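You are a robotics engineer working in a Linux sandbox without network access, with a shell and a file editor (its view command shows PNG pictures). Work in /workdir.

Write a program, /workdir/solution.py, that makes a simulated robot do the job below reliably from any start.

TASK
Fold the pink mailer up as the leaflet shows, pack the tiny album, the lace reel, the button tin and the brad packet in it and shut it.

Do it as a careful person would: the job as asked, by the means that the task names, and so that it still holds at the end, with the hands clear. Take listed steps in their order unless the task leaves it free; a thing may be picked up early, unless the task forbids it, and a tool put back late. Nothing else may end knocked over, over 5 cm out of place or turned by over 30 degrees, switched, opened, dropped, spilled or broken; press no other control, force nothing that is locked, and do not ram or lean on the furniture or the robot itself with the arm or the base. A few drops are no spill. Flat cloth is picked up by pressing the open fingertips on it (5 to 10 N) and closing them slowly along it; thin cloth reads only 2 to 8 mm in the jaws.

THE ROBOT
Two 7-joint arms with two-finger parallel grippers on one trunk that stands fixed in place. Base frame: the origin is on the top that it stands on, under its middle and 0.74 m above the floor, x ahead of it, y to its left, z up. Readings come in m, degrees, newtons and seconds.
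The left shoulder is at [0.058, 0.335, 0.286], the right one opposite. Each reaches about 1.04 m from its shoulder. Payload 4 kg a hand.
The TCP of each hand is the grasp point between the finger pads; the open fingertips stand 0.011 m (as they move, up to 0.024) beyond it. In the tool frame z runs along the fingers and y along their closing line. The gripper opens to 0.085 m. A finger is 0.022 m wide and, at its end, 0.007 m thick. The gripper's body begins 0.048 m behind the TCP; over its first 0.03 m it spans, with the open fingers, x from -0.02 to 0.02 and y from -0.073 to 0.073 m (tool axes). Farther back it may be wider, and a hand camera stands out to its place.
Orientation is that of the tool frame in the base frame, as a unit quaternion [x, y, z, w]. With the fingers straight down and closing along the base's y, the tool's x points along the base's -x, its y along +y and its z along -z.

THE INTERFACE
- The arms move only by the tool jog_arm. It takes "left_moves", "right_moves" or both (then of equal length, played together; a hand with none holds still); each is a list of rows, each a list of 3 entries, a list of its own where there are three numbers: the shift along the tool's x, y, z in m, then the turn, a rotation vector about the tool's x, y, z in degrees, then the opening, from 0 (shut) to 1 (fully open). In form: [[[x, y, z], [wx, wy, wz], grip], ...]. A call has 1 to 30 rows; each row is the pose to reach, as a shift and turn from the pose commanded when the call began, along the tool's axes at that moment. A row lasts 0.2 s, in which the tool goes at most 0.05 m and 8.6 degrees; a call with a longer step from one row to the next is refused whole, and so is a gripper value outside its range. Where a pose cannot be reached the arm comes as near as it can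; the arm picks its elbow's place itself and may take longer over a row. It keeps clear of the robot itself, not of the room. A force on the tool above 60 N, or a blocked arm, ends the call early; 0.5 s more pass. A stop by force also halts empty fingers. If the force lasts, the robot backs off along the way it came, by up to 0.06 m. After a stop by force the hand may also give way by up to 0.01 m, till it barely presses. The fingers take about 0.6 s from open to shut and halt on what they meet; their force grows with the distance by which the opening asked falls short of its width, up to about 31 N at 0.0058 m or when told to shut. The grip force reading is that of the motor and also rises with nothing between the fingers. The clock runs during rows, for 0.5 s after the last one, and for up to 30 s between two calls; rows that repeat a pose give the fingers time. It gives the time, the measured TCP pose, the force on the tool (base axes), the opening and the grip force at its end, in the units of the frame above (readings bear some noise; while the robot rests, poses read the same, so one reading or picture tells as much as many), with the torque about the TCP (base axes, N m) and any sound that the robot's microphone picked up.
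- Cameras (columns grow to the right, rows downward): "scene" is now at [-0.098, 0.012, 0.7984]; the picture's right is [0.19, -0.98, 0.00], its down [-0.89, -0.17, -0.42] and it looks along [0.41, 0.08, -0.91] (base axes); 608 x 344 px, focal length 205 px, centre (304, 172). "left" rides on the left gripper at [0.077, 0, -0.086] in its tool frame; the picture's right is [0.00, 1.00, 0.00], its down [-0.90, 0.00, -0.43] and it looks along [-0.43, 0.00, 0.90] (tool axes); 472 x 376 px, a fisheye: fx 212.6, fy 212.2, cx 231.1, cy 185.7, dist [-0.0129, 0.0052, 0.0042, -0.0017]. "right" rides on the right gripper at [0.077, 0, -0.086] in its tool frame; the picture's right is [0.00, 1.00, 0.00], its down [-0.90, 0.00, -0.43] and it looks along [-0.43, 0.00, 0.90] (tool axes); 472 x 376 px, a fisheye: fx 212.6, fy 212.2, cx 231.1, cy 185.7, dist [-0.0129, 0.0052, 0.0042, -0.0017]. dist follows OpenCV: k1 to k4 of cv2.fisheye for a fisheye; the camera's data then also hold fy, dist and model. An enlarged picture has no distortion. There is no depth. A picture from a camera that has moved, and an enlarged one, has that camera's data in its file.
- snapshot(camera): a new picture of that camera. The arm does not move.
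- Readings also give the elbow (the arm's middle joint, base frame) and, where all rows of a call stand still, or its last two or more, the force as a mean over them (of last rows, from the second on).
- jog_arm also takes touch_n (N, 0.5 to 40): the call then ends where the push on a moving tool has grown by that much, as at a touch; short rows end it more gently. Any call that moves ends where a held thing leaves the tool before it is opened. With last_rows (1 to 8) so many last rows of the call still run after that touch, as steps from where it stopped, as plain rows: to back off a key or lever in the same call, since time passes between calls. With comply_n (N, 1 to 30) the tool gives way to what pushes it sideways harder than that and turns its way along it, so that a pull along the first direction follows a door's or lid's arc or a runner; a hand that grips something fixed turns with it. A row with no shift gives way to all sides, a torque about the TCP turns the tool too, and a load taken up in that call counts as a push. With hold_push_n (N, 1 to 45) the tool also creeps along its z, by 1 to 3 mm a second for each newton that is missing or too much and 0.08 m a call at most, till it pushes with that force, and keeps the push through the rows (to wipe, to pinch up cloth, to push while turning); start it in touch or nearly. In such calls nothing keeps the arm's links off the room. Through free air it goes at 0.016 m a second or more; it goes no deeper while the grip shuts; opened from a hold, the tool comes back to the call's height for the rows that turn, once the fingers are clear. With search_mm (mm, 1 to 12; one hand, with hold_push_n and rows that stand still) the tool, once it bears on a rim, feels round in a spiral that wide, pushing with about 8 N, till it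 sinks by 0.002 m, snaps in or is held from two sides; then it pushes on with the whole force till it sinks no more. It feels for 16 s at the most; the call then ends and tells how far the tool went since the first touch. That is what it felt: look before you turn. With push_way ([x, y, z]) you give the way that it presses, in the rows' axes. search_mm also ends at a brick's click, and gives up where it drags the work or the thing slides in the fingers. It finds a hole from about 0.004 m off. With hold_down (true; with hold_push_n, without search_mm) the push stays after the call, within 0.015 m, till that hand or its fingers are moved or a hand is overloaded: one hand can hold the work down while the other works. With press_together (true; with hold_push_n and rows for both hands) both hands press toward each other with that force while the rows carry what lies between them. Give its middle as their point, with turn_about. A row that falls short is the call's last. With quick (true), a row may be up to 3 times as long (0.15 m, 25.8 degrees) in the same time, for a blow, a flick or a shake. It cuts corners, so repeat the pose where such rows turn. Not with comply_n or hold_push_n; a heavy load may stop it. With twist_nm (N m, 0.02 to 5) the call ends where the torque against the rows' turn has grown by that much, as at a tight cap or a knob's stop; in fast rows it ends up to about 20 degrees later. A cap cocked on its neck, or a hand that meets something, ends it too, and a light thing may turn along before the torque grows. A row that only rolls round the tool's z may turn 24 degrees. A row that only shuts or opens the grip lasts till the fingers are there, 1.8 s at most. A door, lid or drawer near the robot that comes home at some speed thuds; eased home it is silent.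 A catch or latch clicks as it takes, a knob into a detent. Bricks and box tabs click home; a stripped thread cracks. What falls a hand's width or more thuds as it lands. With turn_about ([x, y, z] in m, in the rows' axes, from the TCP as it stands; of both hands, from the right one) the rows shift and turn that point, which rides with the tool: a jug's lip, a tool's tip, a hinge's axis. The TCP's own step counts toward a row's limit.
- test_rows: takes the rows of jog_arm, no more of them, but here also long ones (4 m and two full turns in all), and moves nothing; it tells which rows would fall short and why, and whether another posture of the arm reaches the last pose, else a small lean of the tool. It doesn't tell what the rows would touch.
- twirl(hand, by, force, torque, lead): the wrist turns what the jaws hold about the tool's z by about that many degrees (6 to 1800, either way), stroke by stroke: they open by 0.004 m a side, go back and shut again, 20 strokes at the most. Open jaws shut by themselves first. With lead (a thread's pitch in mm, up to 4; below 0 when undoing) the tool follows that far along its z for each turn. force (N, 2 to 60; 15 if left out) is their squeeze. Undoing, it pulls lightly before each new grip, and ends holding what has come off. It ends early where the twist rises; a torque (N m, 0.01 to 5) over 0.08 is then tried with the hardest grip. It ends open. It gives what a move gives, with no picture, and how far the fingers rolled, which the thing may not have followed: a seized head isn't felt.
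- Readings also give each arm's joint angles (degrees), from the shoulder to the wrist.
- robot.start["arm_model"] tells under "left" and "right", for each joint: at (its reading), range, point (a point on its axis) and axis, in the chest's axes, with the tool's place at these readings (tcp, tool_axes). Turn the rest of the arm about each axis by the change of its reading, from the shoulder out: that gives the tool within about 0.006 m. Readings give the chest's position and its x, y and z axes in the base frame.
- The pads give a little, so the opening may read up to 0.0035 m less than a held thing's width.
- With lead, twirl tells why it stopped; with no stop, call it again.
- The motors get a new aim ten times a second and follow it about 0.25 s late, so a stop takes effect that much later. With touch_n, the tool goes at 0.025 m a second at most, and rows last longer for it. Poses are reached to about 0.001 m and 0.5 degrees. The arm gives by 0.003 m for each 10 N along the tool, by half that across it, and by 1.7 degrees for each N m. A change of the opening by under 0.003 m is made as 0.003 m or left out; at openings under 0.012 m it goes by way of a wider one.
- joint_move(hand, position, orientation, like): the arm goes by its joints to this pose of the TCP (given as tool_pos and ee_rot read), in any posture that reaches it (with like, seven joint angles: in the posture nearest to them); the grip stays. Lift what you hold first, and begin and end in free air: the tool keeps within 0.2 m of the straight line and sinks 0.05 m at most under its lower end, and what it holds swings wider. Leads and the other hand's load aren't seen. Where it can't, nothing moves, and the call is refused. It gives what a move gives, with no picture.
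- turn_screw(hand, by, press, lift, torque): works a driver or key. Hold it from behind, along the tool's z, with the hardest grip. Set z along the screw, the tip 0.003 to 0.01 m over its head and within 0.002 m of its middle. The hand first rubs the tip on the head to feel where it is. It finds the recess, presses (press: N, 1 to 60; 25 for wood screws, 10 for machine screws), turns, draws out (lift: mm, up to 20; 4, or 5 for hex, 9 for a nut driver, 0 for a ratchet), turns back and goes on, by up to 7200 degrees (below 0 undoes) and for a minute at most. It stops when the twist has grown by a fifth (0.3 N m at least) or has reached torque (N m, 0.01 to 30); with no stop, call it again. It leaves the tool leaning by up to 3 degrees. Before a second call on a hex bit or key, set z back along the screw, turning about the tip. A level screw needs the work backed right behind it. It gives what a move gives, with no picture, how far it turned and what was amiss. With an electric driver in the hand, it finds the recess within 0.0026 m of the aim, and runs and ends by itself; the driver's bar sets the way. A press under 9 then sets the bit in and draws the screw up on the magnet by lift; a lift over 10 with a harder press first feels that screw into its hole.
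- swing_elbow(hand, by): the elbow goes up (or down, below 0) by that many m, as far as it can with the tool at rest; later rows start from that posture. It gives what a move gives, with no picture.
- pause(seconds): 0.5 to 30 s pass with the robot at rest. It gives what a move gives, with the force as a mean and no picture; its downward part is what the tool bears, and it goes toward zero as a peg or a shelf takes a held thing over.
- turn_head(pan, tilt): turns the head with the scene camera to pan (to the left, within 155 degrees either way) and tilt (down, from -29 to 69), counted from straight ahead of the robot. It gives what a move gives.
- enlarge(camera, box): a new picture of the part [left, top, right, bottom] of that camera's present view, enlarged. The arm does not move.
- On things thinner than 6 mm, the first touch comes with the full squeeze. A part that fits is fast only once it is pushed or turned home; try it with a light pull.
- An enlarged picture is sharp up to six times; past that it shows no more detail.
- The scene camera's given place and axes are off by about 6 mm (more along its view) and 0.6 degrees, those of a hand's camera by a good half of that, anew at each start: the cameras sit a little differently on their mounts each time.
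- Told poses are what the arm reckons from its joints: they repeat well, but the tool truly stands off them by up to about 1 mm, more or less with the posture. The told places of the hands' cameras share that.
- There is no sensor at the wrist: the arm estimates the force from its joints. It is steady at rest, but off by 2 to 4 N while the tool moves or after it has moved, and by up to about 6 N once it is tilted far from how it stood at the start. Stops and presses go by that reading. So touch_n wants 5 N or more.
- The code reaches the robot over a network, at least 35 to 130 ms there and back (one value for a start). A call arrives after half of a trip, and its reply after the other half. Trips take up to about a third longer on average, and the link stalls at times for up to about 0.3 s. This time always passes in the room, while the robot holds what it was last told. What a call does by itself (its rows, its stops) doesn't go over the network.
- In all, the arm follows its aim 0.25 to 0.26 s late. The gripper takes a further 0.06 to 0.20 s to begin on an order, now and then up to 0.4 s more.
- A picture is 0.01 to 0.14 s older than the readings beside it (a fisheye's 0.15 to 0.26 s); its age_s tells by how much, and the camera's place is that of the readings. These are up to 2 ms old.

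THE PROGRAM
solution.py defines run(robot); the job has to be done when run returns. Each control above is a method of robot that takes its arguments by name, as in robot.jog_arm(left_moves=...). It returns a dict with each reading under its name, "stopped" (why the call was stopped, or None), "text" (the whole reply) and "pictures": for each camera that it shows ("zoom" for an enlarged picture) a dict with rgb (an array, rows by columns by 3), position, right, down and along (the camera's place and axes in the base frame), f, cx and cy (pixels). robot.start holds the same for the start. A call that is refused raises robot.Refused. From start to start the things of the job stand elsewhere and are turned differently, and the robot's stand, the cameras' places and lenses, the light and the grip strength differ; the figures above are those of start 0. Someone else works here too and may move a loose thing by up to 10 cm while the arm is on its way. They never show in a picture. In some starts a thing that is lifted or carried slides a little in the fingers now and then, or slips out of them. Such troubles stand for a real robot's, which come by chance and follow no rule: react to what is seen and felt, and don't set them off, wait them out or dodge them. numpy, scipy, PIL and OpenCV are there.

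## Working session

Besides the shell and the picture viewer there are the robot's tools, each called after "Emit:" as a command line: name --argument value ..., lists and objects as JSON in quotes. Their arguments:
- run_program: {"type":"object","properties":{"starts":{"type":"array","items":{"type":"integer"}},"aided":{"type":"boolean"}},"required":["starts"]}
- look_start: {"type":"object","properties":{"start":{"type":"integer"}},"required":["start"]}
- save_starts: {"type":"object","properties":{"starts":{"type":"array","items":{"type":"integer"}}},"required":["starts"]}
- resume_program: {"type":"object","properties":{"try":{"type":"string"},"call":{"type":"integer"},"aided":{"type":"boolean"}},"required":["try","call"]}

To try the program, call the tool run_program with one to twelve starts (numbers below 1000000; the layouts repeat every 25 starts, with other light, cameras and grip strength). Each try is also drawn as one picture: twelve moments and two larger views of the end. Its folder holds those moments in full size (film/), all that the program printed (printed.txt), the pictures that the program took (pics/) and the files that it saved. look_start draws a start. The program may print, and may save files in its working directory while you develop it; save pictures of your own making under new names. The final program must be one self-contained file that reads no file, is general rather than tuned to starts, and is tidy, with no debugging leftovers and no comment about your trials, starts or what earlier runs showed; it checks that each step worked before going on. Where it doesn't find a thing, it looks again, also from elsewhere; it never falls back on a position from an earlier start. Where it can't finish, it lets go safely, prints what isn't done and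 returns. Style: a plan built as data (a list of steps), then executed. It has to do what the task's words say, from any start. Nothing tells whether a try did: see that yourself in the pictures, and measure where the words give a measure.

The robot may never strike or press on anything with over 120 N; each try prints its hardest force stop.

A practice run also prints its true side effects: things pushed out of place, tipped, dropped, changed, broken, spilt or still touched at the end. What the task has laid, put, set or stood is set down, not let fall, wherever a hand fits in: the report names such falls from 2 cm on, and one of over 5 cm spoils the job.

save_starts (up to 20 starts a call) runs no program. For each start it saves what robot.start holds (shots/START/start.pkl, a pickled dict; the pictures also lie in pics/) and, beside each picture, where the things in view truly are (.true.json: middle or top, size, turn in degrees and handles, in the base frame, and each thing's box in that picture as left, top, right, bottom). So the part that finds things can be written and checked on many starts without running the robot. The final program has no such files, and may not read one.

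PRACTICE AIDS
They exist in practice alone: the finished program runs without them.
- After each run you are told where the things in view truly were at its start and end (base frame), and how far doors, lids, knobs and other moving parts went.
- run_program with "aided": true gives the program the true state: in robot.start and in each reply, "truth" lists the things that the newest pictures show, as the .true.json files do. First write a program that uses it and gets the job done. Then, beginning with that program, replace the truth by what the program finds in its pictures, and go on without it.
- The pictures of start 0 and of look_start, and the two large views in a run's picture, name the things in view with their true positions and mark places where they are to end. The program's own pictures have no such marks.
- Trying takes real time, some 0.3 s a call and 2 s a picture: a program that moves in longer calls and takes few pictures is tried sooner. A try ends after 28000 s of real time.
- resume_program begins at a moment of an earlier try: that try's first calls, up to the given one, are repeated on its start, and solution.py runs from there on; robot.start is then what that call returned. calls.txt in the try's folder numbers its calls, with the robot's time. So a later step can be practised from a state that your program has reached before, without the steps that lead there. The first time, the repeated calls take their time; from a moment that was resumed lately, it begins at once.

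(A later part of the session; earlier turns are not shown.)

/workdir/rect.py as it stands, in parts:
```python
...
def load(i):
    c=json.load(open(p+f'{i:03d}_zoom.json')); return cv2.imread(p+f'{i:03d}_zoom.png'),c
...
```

```bash
cd /workdir; cat geo.py; cat rect.py; cat tops.py; cat sheet.py; ls shots/13 shots/13/pics; cat shots/13/pics/000_scene.json; python3 -c "
import json
d=json.load(open('shots/13/pics/000_scene.true.json'))
for t in d['things']: print(t)
print({k:v for k,v in d.items() if k!='things'})
"
```

```text
import json,numpy as np,glob,collections
D=collections.defaultdict(list)
for s in range(25):
    T={}
    for c in ['scene','left','right']:
        for t in json.load(open(f'shots/{s}/pics/000_{c}.true.json'))['things']: T[t['name']]=t
    m=T['pink mailer']; a=np.radians(m['yaw']); R=np.array([[np.cos(a),-np.sin(a),0],[np.sin(a),np.cos(a),0],[0,0,1]]); c=np.array(m['centre']);c[2]=0
    for n,t in T.items():
        if 'pink' in n:
            for k in ('centre','pivot','top'):
                if k in t: D[n,k].append((np.array(t[k])-c)@R)
            if 'handles' in t: D[n,'handle'].append((np.array(t['handles'][0])-c)@R)
            if 'axis' in t: D[n,'axis'].append(np.array(t['axis'])@R)
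for k in sorted(D): print(k,len(D[k]),np.round(np.mean(D[k],0)*1000,1),np.round(np.std(D[k],0)*1000,1))
import cv2,numpy as np,json
p='runs/005_start18/pics/'
def load(i):
    c=json.load(open(p+f'{i:03d}_zoom.json')); return cv2.imread(p+f'{i:03d}_zoom.png'),c
def proj(c,P):
    d=P-np.array(c['position']); z=d@np.array(c['along'])
    return c['cx']+c['f']*(d@np.array(c['right']))/z, c['cy']+c['f']*(d@np.array(c['down']))/z
def mosaic(ids,P):
    acc=np.zeros(P.shape[:2]+(3,));w=np.zeros(P.shape[:2])
    for i in ids:
        im,c=load(i);u,v=proj(c,P)
        ww=np.clip(np.minimum(np.minimum(u,607-u),np.minimum(v,343-v)),0,40)
        acc+=cv2.remap(im,u.astype('f'),v.astype('f'),cv2.INTER_CUBIC)*ww[...,None];w+=ww
    return (acc/np.maximum(w,1e-6)[...,None]).astype('u1')
a=np.radians(-14);ex=np.array([np.cos(a),np.sin(a),0]);ey=np.array([-np.sin(a),np.cos(a),0])
up=ey*0.15+np.array([0,0,.265]);up/=np.linalg.norm(up)
U,V=np.meshgrid(np.linspace(-.24,.24,1600),np.linspace(.18,-.18,1200))
P=np.array([.388,.271,.133])+U[...,None]*ex+V[...,None]*up
m=mosaic(range(1,10),P)
cv2.imwrite('pics/leaf.png',cv2.convertScaleAbs(m,alpha=1.5))
a=np.radians(-27);ex=np.array([np.cos(a),np.sin(a),0]);ey=np.array([-np.sin(a),np.cos(a),0])
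U,V=np.meshgrid(np.arange(-.28,.28,.0004),np.arange(.35,-.17,-.0004))
P=np.array([.254,-.181,.003])+U[...,None]*ex+V[...,None]*ey
cv2.imwrite('pics/blank.png',mosaic(range(10,16),P))
import pickle,numpy as np,cv2
X,Y=np.meshgrid(np.arange(.85,-.35,-.003),np.arange(.65,-.65,-.003),indexing='ij')
P=np.dstack([X,Y,0*X]);ims=[]
for s in range(25):
    c=pickle.load(open(f'shots/{s}/start.pkl','rb'))['pictures']['scene']
    d=P-c['position'];z=d@c['along']
    u=c['cx']+c['f']*(d@c['right'])/z;v=c['cy']+c['f']*(d@c['down'])/z
    im=cv2.remap(c['rgb'][:,:,::-1].copy(),u.astype('f'),v.astype('f'),cv2.INTER_LINEAR)
    px=lambda x,y:(int((.65-y)/.003),int((.85-x)/.003))
    for p in((0,0),(.06,.33),(.06,-.33)):cv2.circle(im,px(*p),15,(255,0,0),2)
    cv2.line(im,px(.5,.65),px(.5,-.65),(0,255,0),1)
    cv2.putText(im,str(s),(5,25),0,0.9,(0,255,255),2);ims.append(im)
cv2.imwrite('pics/tops.png',cv2.resize(np.vstack([np.hstack(ims[i*5:i*5+5]) for i in range(5)]),None,fx=.9,fy=.9,interpolation=cv2.INTER_AREA))
import sys,glob,cv2,numpy as np,os
run=sorted(glob.glob('runs/*'))[-1] if sys.argv[1]=='-' else glob.glob('runs/'+sys.argv[1]+'*')[0]
pat=sys.argv[2] if len(sys.argv)>2 else '*'
fs=[f for p in pat.split(',') for f in glob.glob(f'{run}/pics/{p}.png') if not os.path.basename(f).startswith('000')]
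fs=sorted(set(fs))
if len(sys.argv)>3: fs=eval('fs['+sys.argv[3]+']')
cols=int(sys.argv[4]) if len(sys.argv)>4 else 3
sc=float(sys.argv[5]) if len(sys.argv)>5 else 1
ims=[(255*(cv2.imread(f)/255.)**float(os.environ.get("G",1))).astype("u1") for f in fs]
H=max(i.shape[0] for i in ims);W=max(i.shape[1] for i in ims)
o=np.zeros((H*((len(ims)+cols-1)//cols),W*min(cols,len(ims)),3),'u1')
for k,(i,f) in enumerate(zip(ims,fs)):
    cv2.putText(i,os.path.basename(f)[:-4],(3,15),0,.5,(0,255,255),1)
    o[k//cols*H:k//cols*H+i.shape[0],k%cols*W:k%cols*W+i.shape[1]]=i
cv2.imwrite('pics/s.png',cv2.resize(o,None,fx=sc,fy=sc,interpolation=cv2.INTER_AREA));print(run,len(fs))
shots/13:
pics
start.pkl

shots/13/pics:
000_left.json
000_left.png
000_left.true.json
000_right.json
000_right.png
000_right.true.json
000_scene.json
000_scene.png
000_scene.true.json
{"position": [-0.0951, 0.0013, 0.7999], "right": [0.02, -0.9998, 0.0], "down": [-0.8965, -0.018, -0.4427], "along": [0.4426, 0.0089, -0.8967], "f": 221.3, "cx": 304.0, "cy": 172.0, "age_s": 0.024}{'name': 'pink mailer', 'centre': [0.298, -0.162, 0.002], 'size': [0.216, 0.133, 0.003], 'yaw': 100.0, 'tilt': 0, 'foot_top_z': [0.0, 0.003], 'box': [316, 156, 376, 192]}
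{'name': 'tiny album', 'centre': [0.271, 0.174, 0.014], 'size': [0.054, 0.07, 0.02], 'yaw': 132.0, 'tilt': 0, 'foot_top_z': [0.004, 0.024], 'box': [250, 165, 272, 187]}
{'name': 'pink mailer inside', 'top': [0.294, -0.163, 0.003], 'size': [0.172, 0.106], 'yaw': 100.0}
{'name': 'lace reel', 'centre': [0.218, 0.24, 0.014], 'size': [0.046, 0.046, 0.019], 'yaw': 129.0, 'tilt': 0, 'foot_top_z': [0.004, 0.023], 'box': [236, 181, 249, 194]}
{'name': 'button tin', 'centre': [0.349, 0.236, 0.014], 'size': [0.044, 0.044, 0.019], 'yaw': 121.0, 'tilt': 0, 'foot_top_z': [0.004, 0.023], 'box': [242, 152, 254, 164]}
{'name': 'brad packet', 'centre': [0.298, 0.3, 0.013], 'size': [0.036, 0.052, 0.018], 'yaw': 125.0, 'tilt': 0, 'foot_top_z': [0.004, 0.022], 'box': [223, 161, 238, 176]}
{'name': 'pink mailer right front ear', 'centre': [0.37, -0.012, 0.002], 'handles': [[0.362, 0.012, 0.002]], 'moves': 'turns', 'axis': [0.98, 0.18, 0.0], 'pivot': [0.377, -0.041, 0.002], 'now': -0.0, 'shut_open': [90.0, 0.0], 'box': [300, 150, 317, 164]}
{'name': 'pink mailer right outer wall', 'centre': [0.273, -0.024, 0.002], 'moves': 'turns', 'axis': [0.98, 0.18, 0.0], 'pivot': [0.279, -0.056, 0.002], 'now': 0.0, 'shut_open': [90.0, 0.0], 'box': [300, 162, 322, 195]}
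{'name': 'pink mailer front wall', 'centre': [0.395, -0.144, 0.002], 'moves': 'turns', 'axis': [0.18, -0.98, 0.0], 'pivot': [0.364, -0.15, 0.002], 'now': 0.0, 'shut_open': [90.0, 0.0], 'box': [314, 143, 366, 162]}
{'name': 'pink mailer right wall top', 'centre': [0.266, 0.012, 0.002], 'moves': 'turns', 'axis': [0.98, 0.18, 0.0], 'pivot': [0.267, 0.008, 0.002], 'now': 0.0, 'shut_open': [90.0, 0.0], 'box': [299, 165, 305, 194]}
{'name': 'pink mailer right inner wall', 'centre': [0.26, 0.046, 0.002], 'handles': [[0.255, 0.07, 0.002]], 'moves': 'turns', 'axis': [0.98, 0.18, 0.0], 'pivot': [0.266, 0.015, 0.002], 'now': 0.0, 'shut_open': [90.0, 0.0], 'box': [284, 165, 304, 196]}
{'name': 'wooden goods platter', 'centre': [0.285, 0.236, 0.005], 'size': [0.16, 0.2, 0.009], 'yaw': 129.0, 'tilt': 0, 'foot_top_z': [0.0, 0.009], 'box': [217, 146, 276, 203]}
{'name': 'pink mailer right back ear', 'centre': [0.178, -0.047, 0.002], 'handles': [[0.177, -0.023, 0.002]], 'moves': 'turns', 'axis': [0.98, 0.18, 0.0], 'pivot': [0.181, -0.077, 0.002], 'now': 0.0, 'shut_open': [90.0, 0.0], 'box': [307, 193, 326, 208]}
{'name': 'pink mailer back wall', 'centre': [0.201, -0.18, 0.002], 'moves': 'turns', 'axis': [-0.18, 0.98, 0.0], 'pivot': [0.233, -0.174, 0.002], 'now': -0.0, 'shut_open': [90.0, 0.0], 'box': [323, 184, 380, 208]}
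{'name': 'pink mailer left front ear', 'centre': [0.419, -0.277, 0.002], 'handles': [[0.42, -0.302, 0.002]], 'moves': 'turns', 'axis': [-0.98, -0.18, 0.0], 'pivot': [0.416, -0.247, 0.002], 'now': -0.0, 'shut_open': [90.0, 0.0], 'box': [362, 143, 379, 155]}
{'name': 'pink mailer left outer wall', 'centre': [0.324, -0.301, 0.002], 'moves': 'turns', 'axis': [-0.98, -0.18, 0.0], 'pivot': [0.318, -0.269, 0.002], 'now': 0.0, 'shut_open': [90.0, 0.0], 'box': [367, 153, 392, 185]}
{'time_s': 0.0}
```

View /workdir/pics/tops.png

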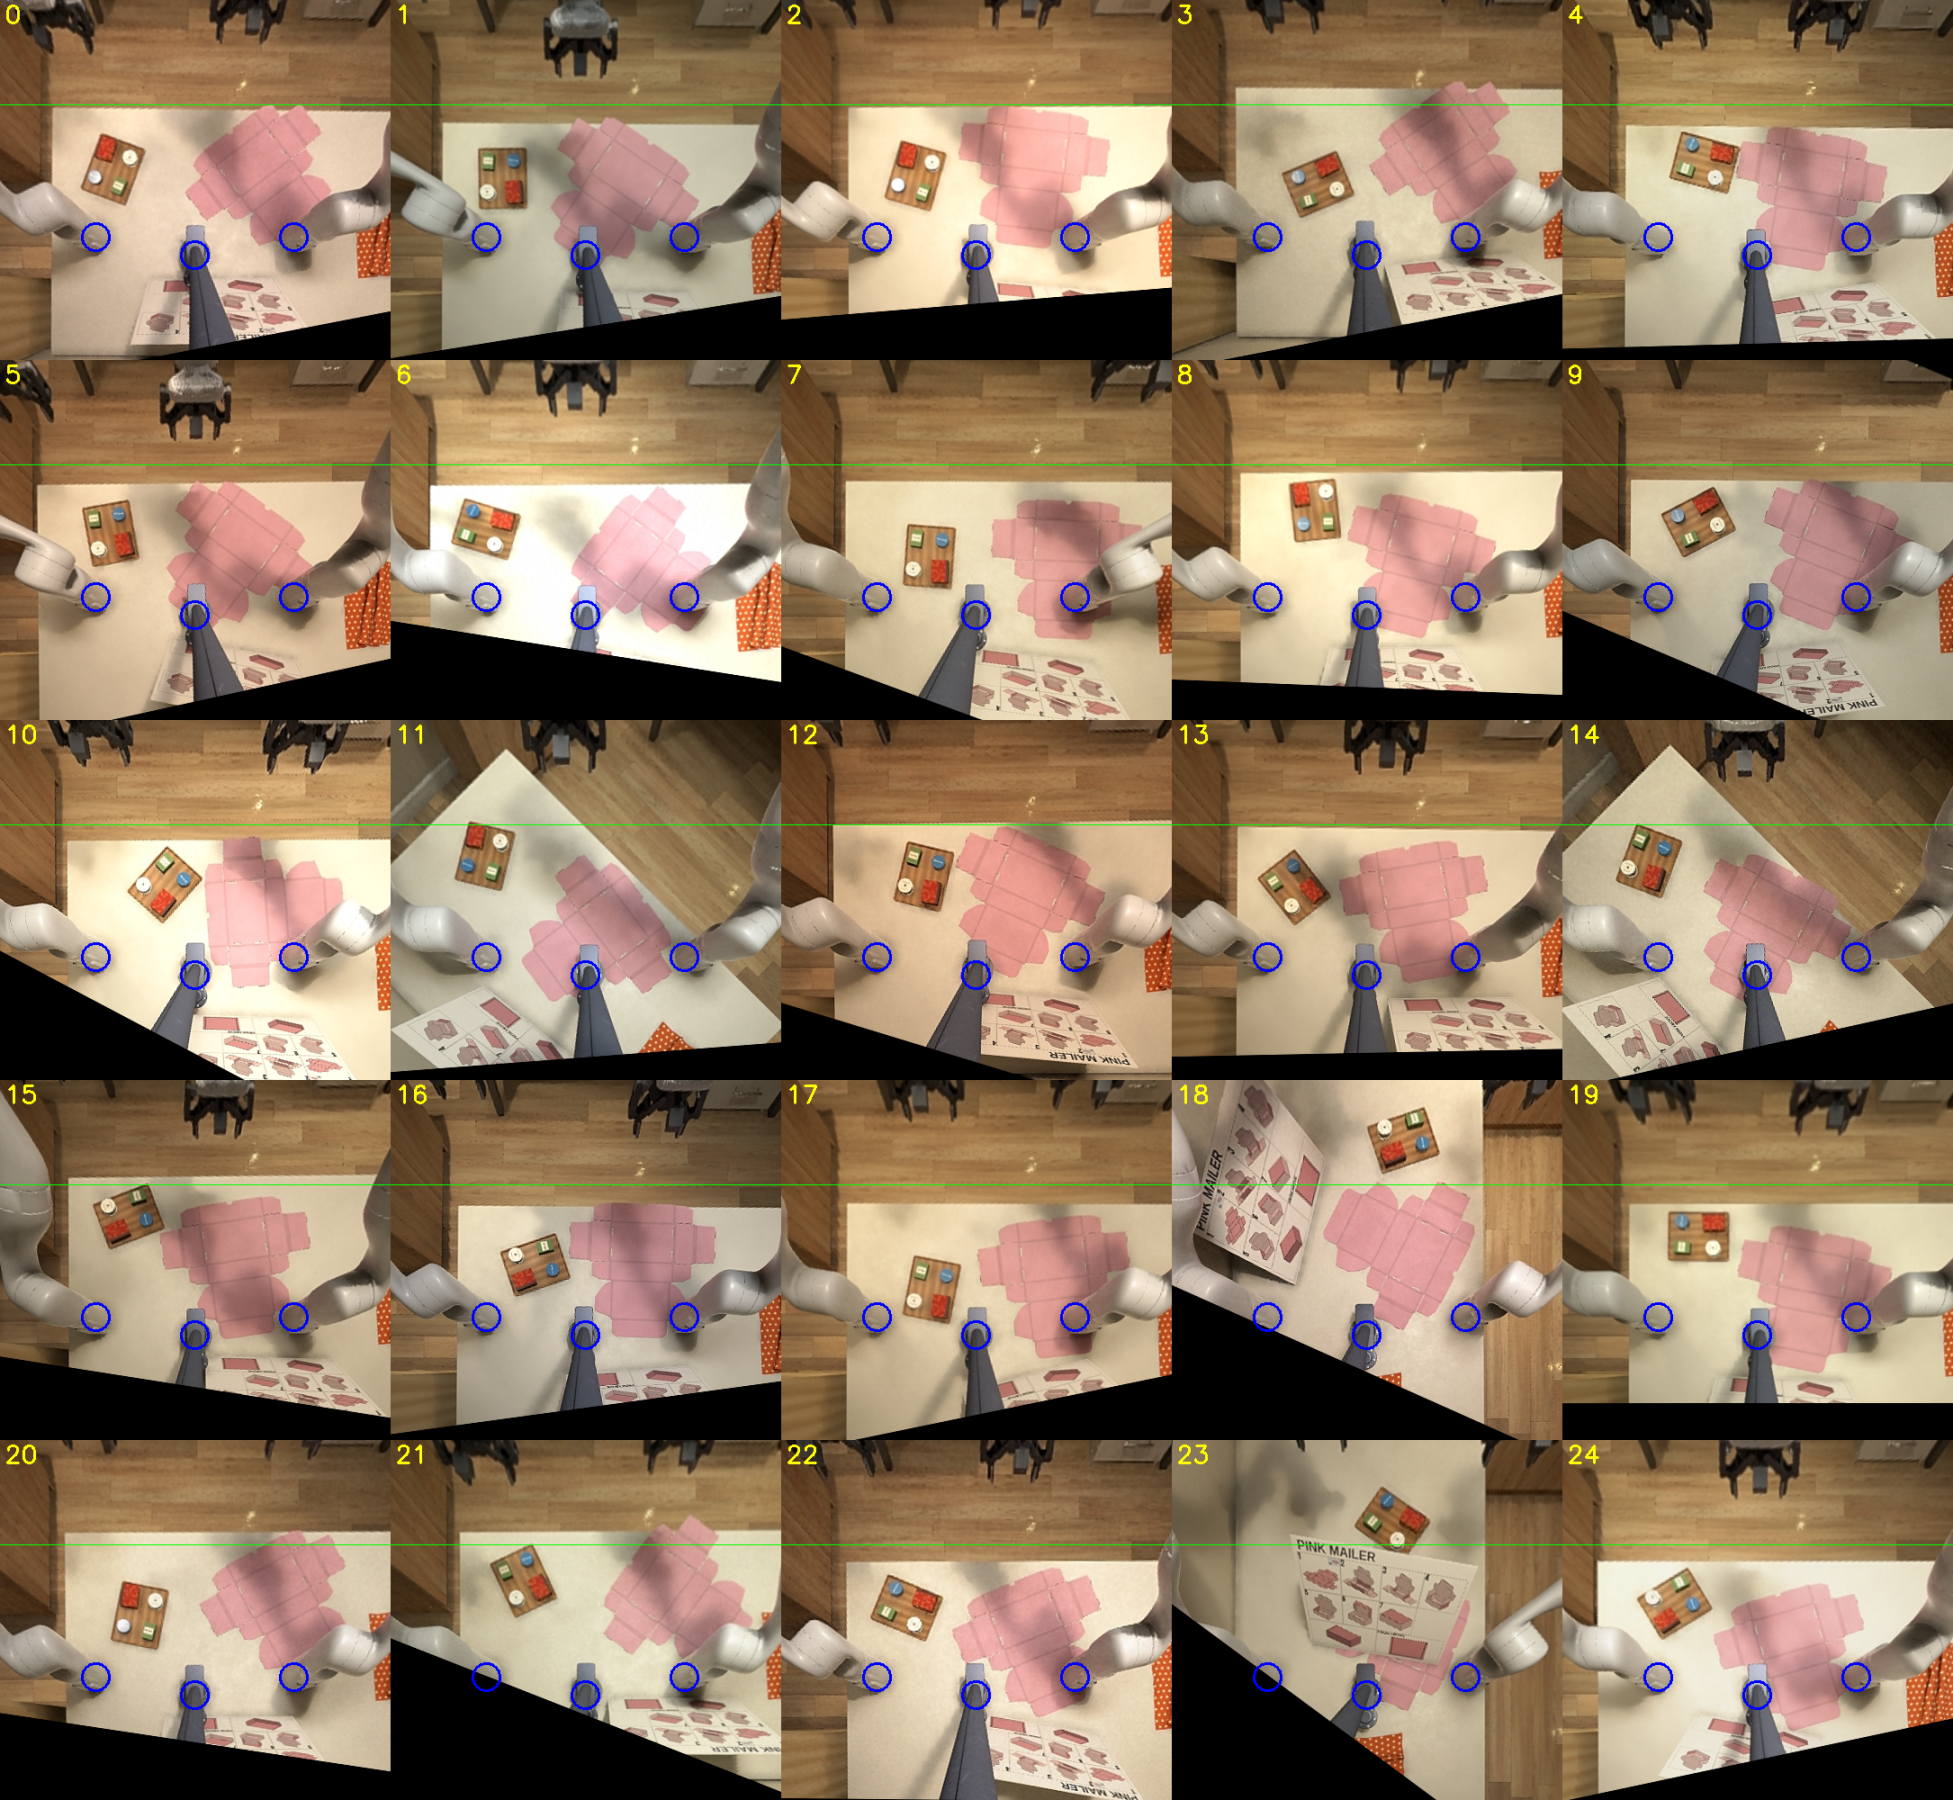

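```bash
cd /workdir; cat > /tmp/o.py <<'E'
import cv2,numpy as np
im=cv2.imread('pics/blank.png'); print(im.shape)
P={'floor':[(0,-66.5),(108.4,-66.5),(108.4,66.5),(0,66.5)],
'front':[(0,-121.5),(7,-124.5),(10,-131.5),(105,-131.5),(105,-66.5)],
'fe':[(105,-68.5),(167,-68.5),(167,-106),(143,-130),(105,-130)],
'be':[(105,68.5),(167,68.5),(167,106),(143,130),(105,130)],
'side':[(108.4,-67),(180,-67),(180,-62),(244,-62),(244,62),(180,62),(180,67),(108.4,67)],
'wing':[(97+v,131.5+u) for u,v in [(3,0),(4,8),(10,20),(20,32),(35,44),(58,56),(105,56),(123,0)]],
'tuck':[(92,261.2),(92,300),(72,320),(0,320)]}
for k,p in P.items():
  for s in (1,-1):
    q=np.array([((s*x+280)/.4,(350-y)/.4) for x,y in p])
    for a in q: cv2.circle(im,tuple(np.round(a).astype(int)),2,(255,0,0),-1)
cv2.imwrite('pics/s.png',im)
import pickle
s=pickle.load(open('shots/13/start.pkl','rb'))
print(s.keys()); print(s['arm_model']['left']); print({k:v for k,v in s['pictures']['left'].items() if k!='rgb'})
E
python3 /tmp/o.py; grep -v '^$' runs/052*/printed.txt | head -30
```

```text
(1300, 1400, 3)
dict_keys(['stopped', 'text', 'time_s', 'left_tool_pos', 'left_ee_rot', 'left_ft_force', 'left_torque', 'left_width', 'left_gripper_force', 'left_joint angles', 'left_elbow', 'right_tool_pos', 'right_ee_rot', 'right_ft_force', 'right_torque', 'right_width', 'right_gripper_force', 'right_joint angles', 'right_elbow', 'chest position', 'chest axes', 'head pan, tilt', 'pictures', 'arm_model'])
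{'at': [-39.75, 26.39, -69.67, 86.86, 24.82, 83.86, 149.42], 'range': [[-175.0, 175.0], [-126.0, 126.0], [-175.0, 175.0], [2.0, 145.0], [-175.0, 175.0], [-117.0, 117.0], [-175.0, 175.0]], 'point': [[0.06, 0.33, -0.1283], [0.0566, 0.3341, 0.0], [0.1244, 0.3988, 0.1885], [0.1936, 0.4535, 0.3796], [0.3694, 0.343, 0.3604], [0.46, 0.2893, 0.3492], [0.4602, 0.289, 0.1818]], 'axis': [[0.0, 0.0, -1.0], [-0.6394, 0.7688, 0.0], [0.3418, 0.2842, 0.8958], [0.4237, 0.8042, -0.4168], [0.8563, -0.5056, -0.1051], [0.5085, 0.8611, 0.0006], [0.002, -0.0005, -1.0]], 'slides': [False, False, False, False, False, False, False], 'tcp': [0.4605, 0.289, 0.0397], 'tool_axes': [[-1.0, -0.0004, -0.002], [-0.0004, 1.0, -0.0005], [0.002, -0.0005, -1.0]]}
{'position': array([0.3834, 0.289 , 0.4116]), 'right': array([-3.e-04,  1.e+00, -1.e-03]), 'down': array([9.018e-01, 7.000e-04, 4.322e-01]), 'along': array([ 4.322e-01, -8.000e-04, -9.018e-01]), 'f': 212.6, 'cx': 231.1, 'cy': 185.7, 'fy': 212.2, 'dist': array([-0.0129,  0.0052,  0.0042, -0.0017]), 'model': 'fisheye', 'age_s': 0.197}
95 bw=97 fw=96 lfe=-43 l=4 rlw=22 tf=-2 F [-2  8  2] err [1 2 1] [405, -140, 2] -88.0
25 bw=48 fw=96 lfe=-43 rlw=22 F [-3  3 -2] err [ 0  0 -1] [405, -140, 2] -88.0
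110 bw=106 lfe=-43 l=4 rlw=19 F [-1  4  2] err [0 0 0] [401, -139, 2] -89.0
140 bw=134 l=2 rlw=19 F [0 3 3] err [0 1 1] [401, -139, 2] -89.0
150 bw=138 lbe=-3 l=2 rbe=-3 rlw=19 F [-1  7 11] err [1 4 5] [401, -139, 2] -89.0
160 bw=141 lbe=-8 l=2 rbe=-8 rlw=19 F [ 0  8 24] err [ 0  6 11] [401, -139, 2] -89.0
   left [40, 38, 11, 116, -31, 26, -93] [404.0, 25.0, 96.0] [404.0, 23.0, 108.0]
   right [-1, 42, -4, 106, -24, 47, 109] [452.0, 47.0, 108.0] [452.0, 48.0, 112.0]
160 bw=150 lbe=-36 rbe=-36 rlw=19 F [ 0  5 14] err [1 3 6] [401, -139, 2] -89.0
free lbe=-18 lfe=-43 rbe=-18 rlw=19 F [-2  4  0] err [0 0 0] [401, -139, 2] -89.0
{'left front ear': -43.3, 'back wall': 150.0, 'front wall': 95.7, 'right back ear': -17.8, 'right outer wall': 0.0, 'right wall top': -0.0, 'right front ear': -43.4, 'left outer wall': 0.0, 'right inner wall': -0.0, 'lid': 1.5, 'left wall top': -0.5, 'left back ear': -17.8, 'right lid wing': 19.4, 'tuck flap': -1.2, 'left inner wall': 0.4, 'left lid wing': -1.2}
```

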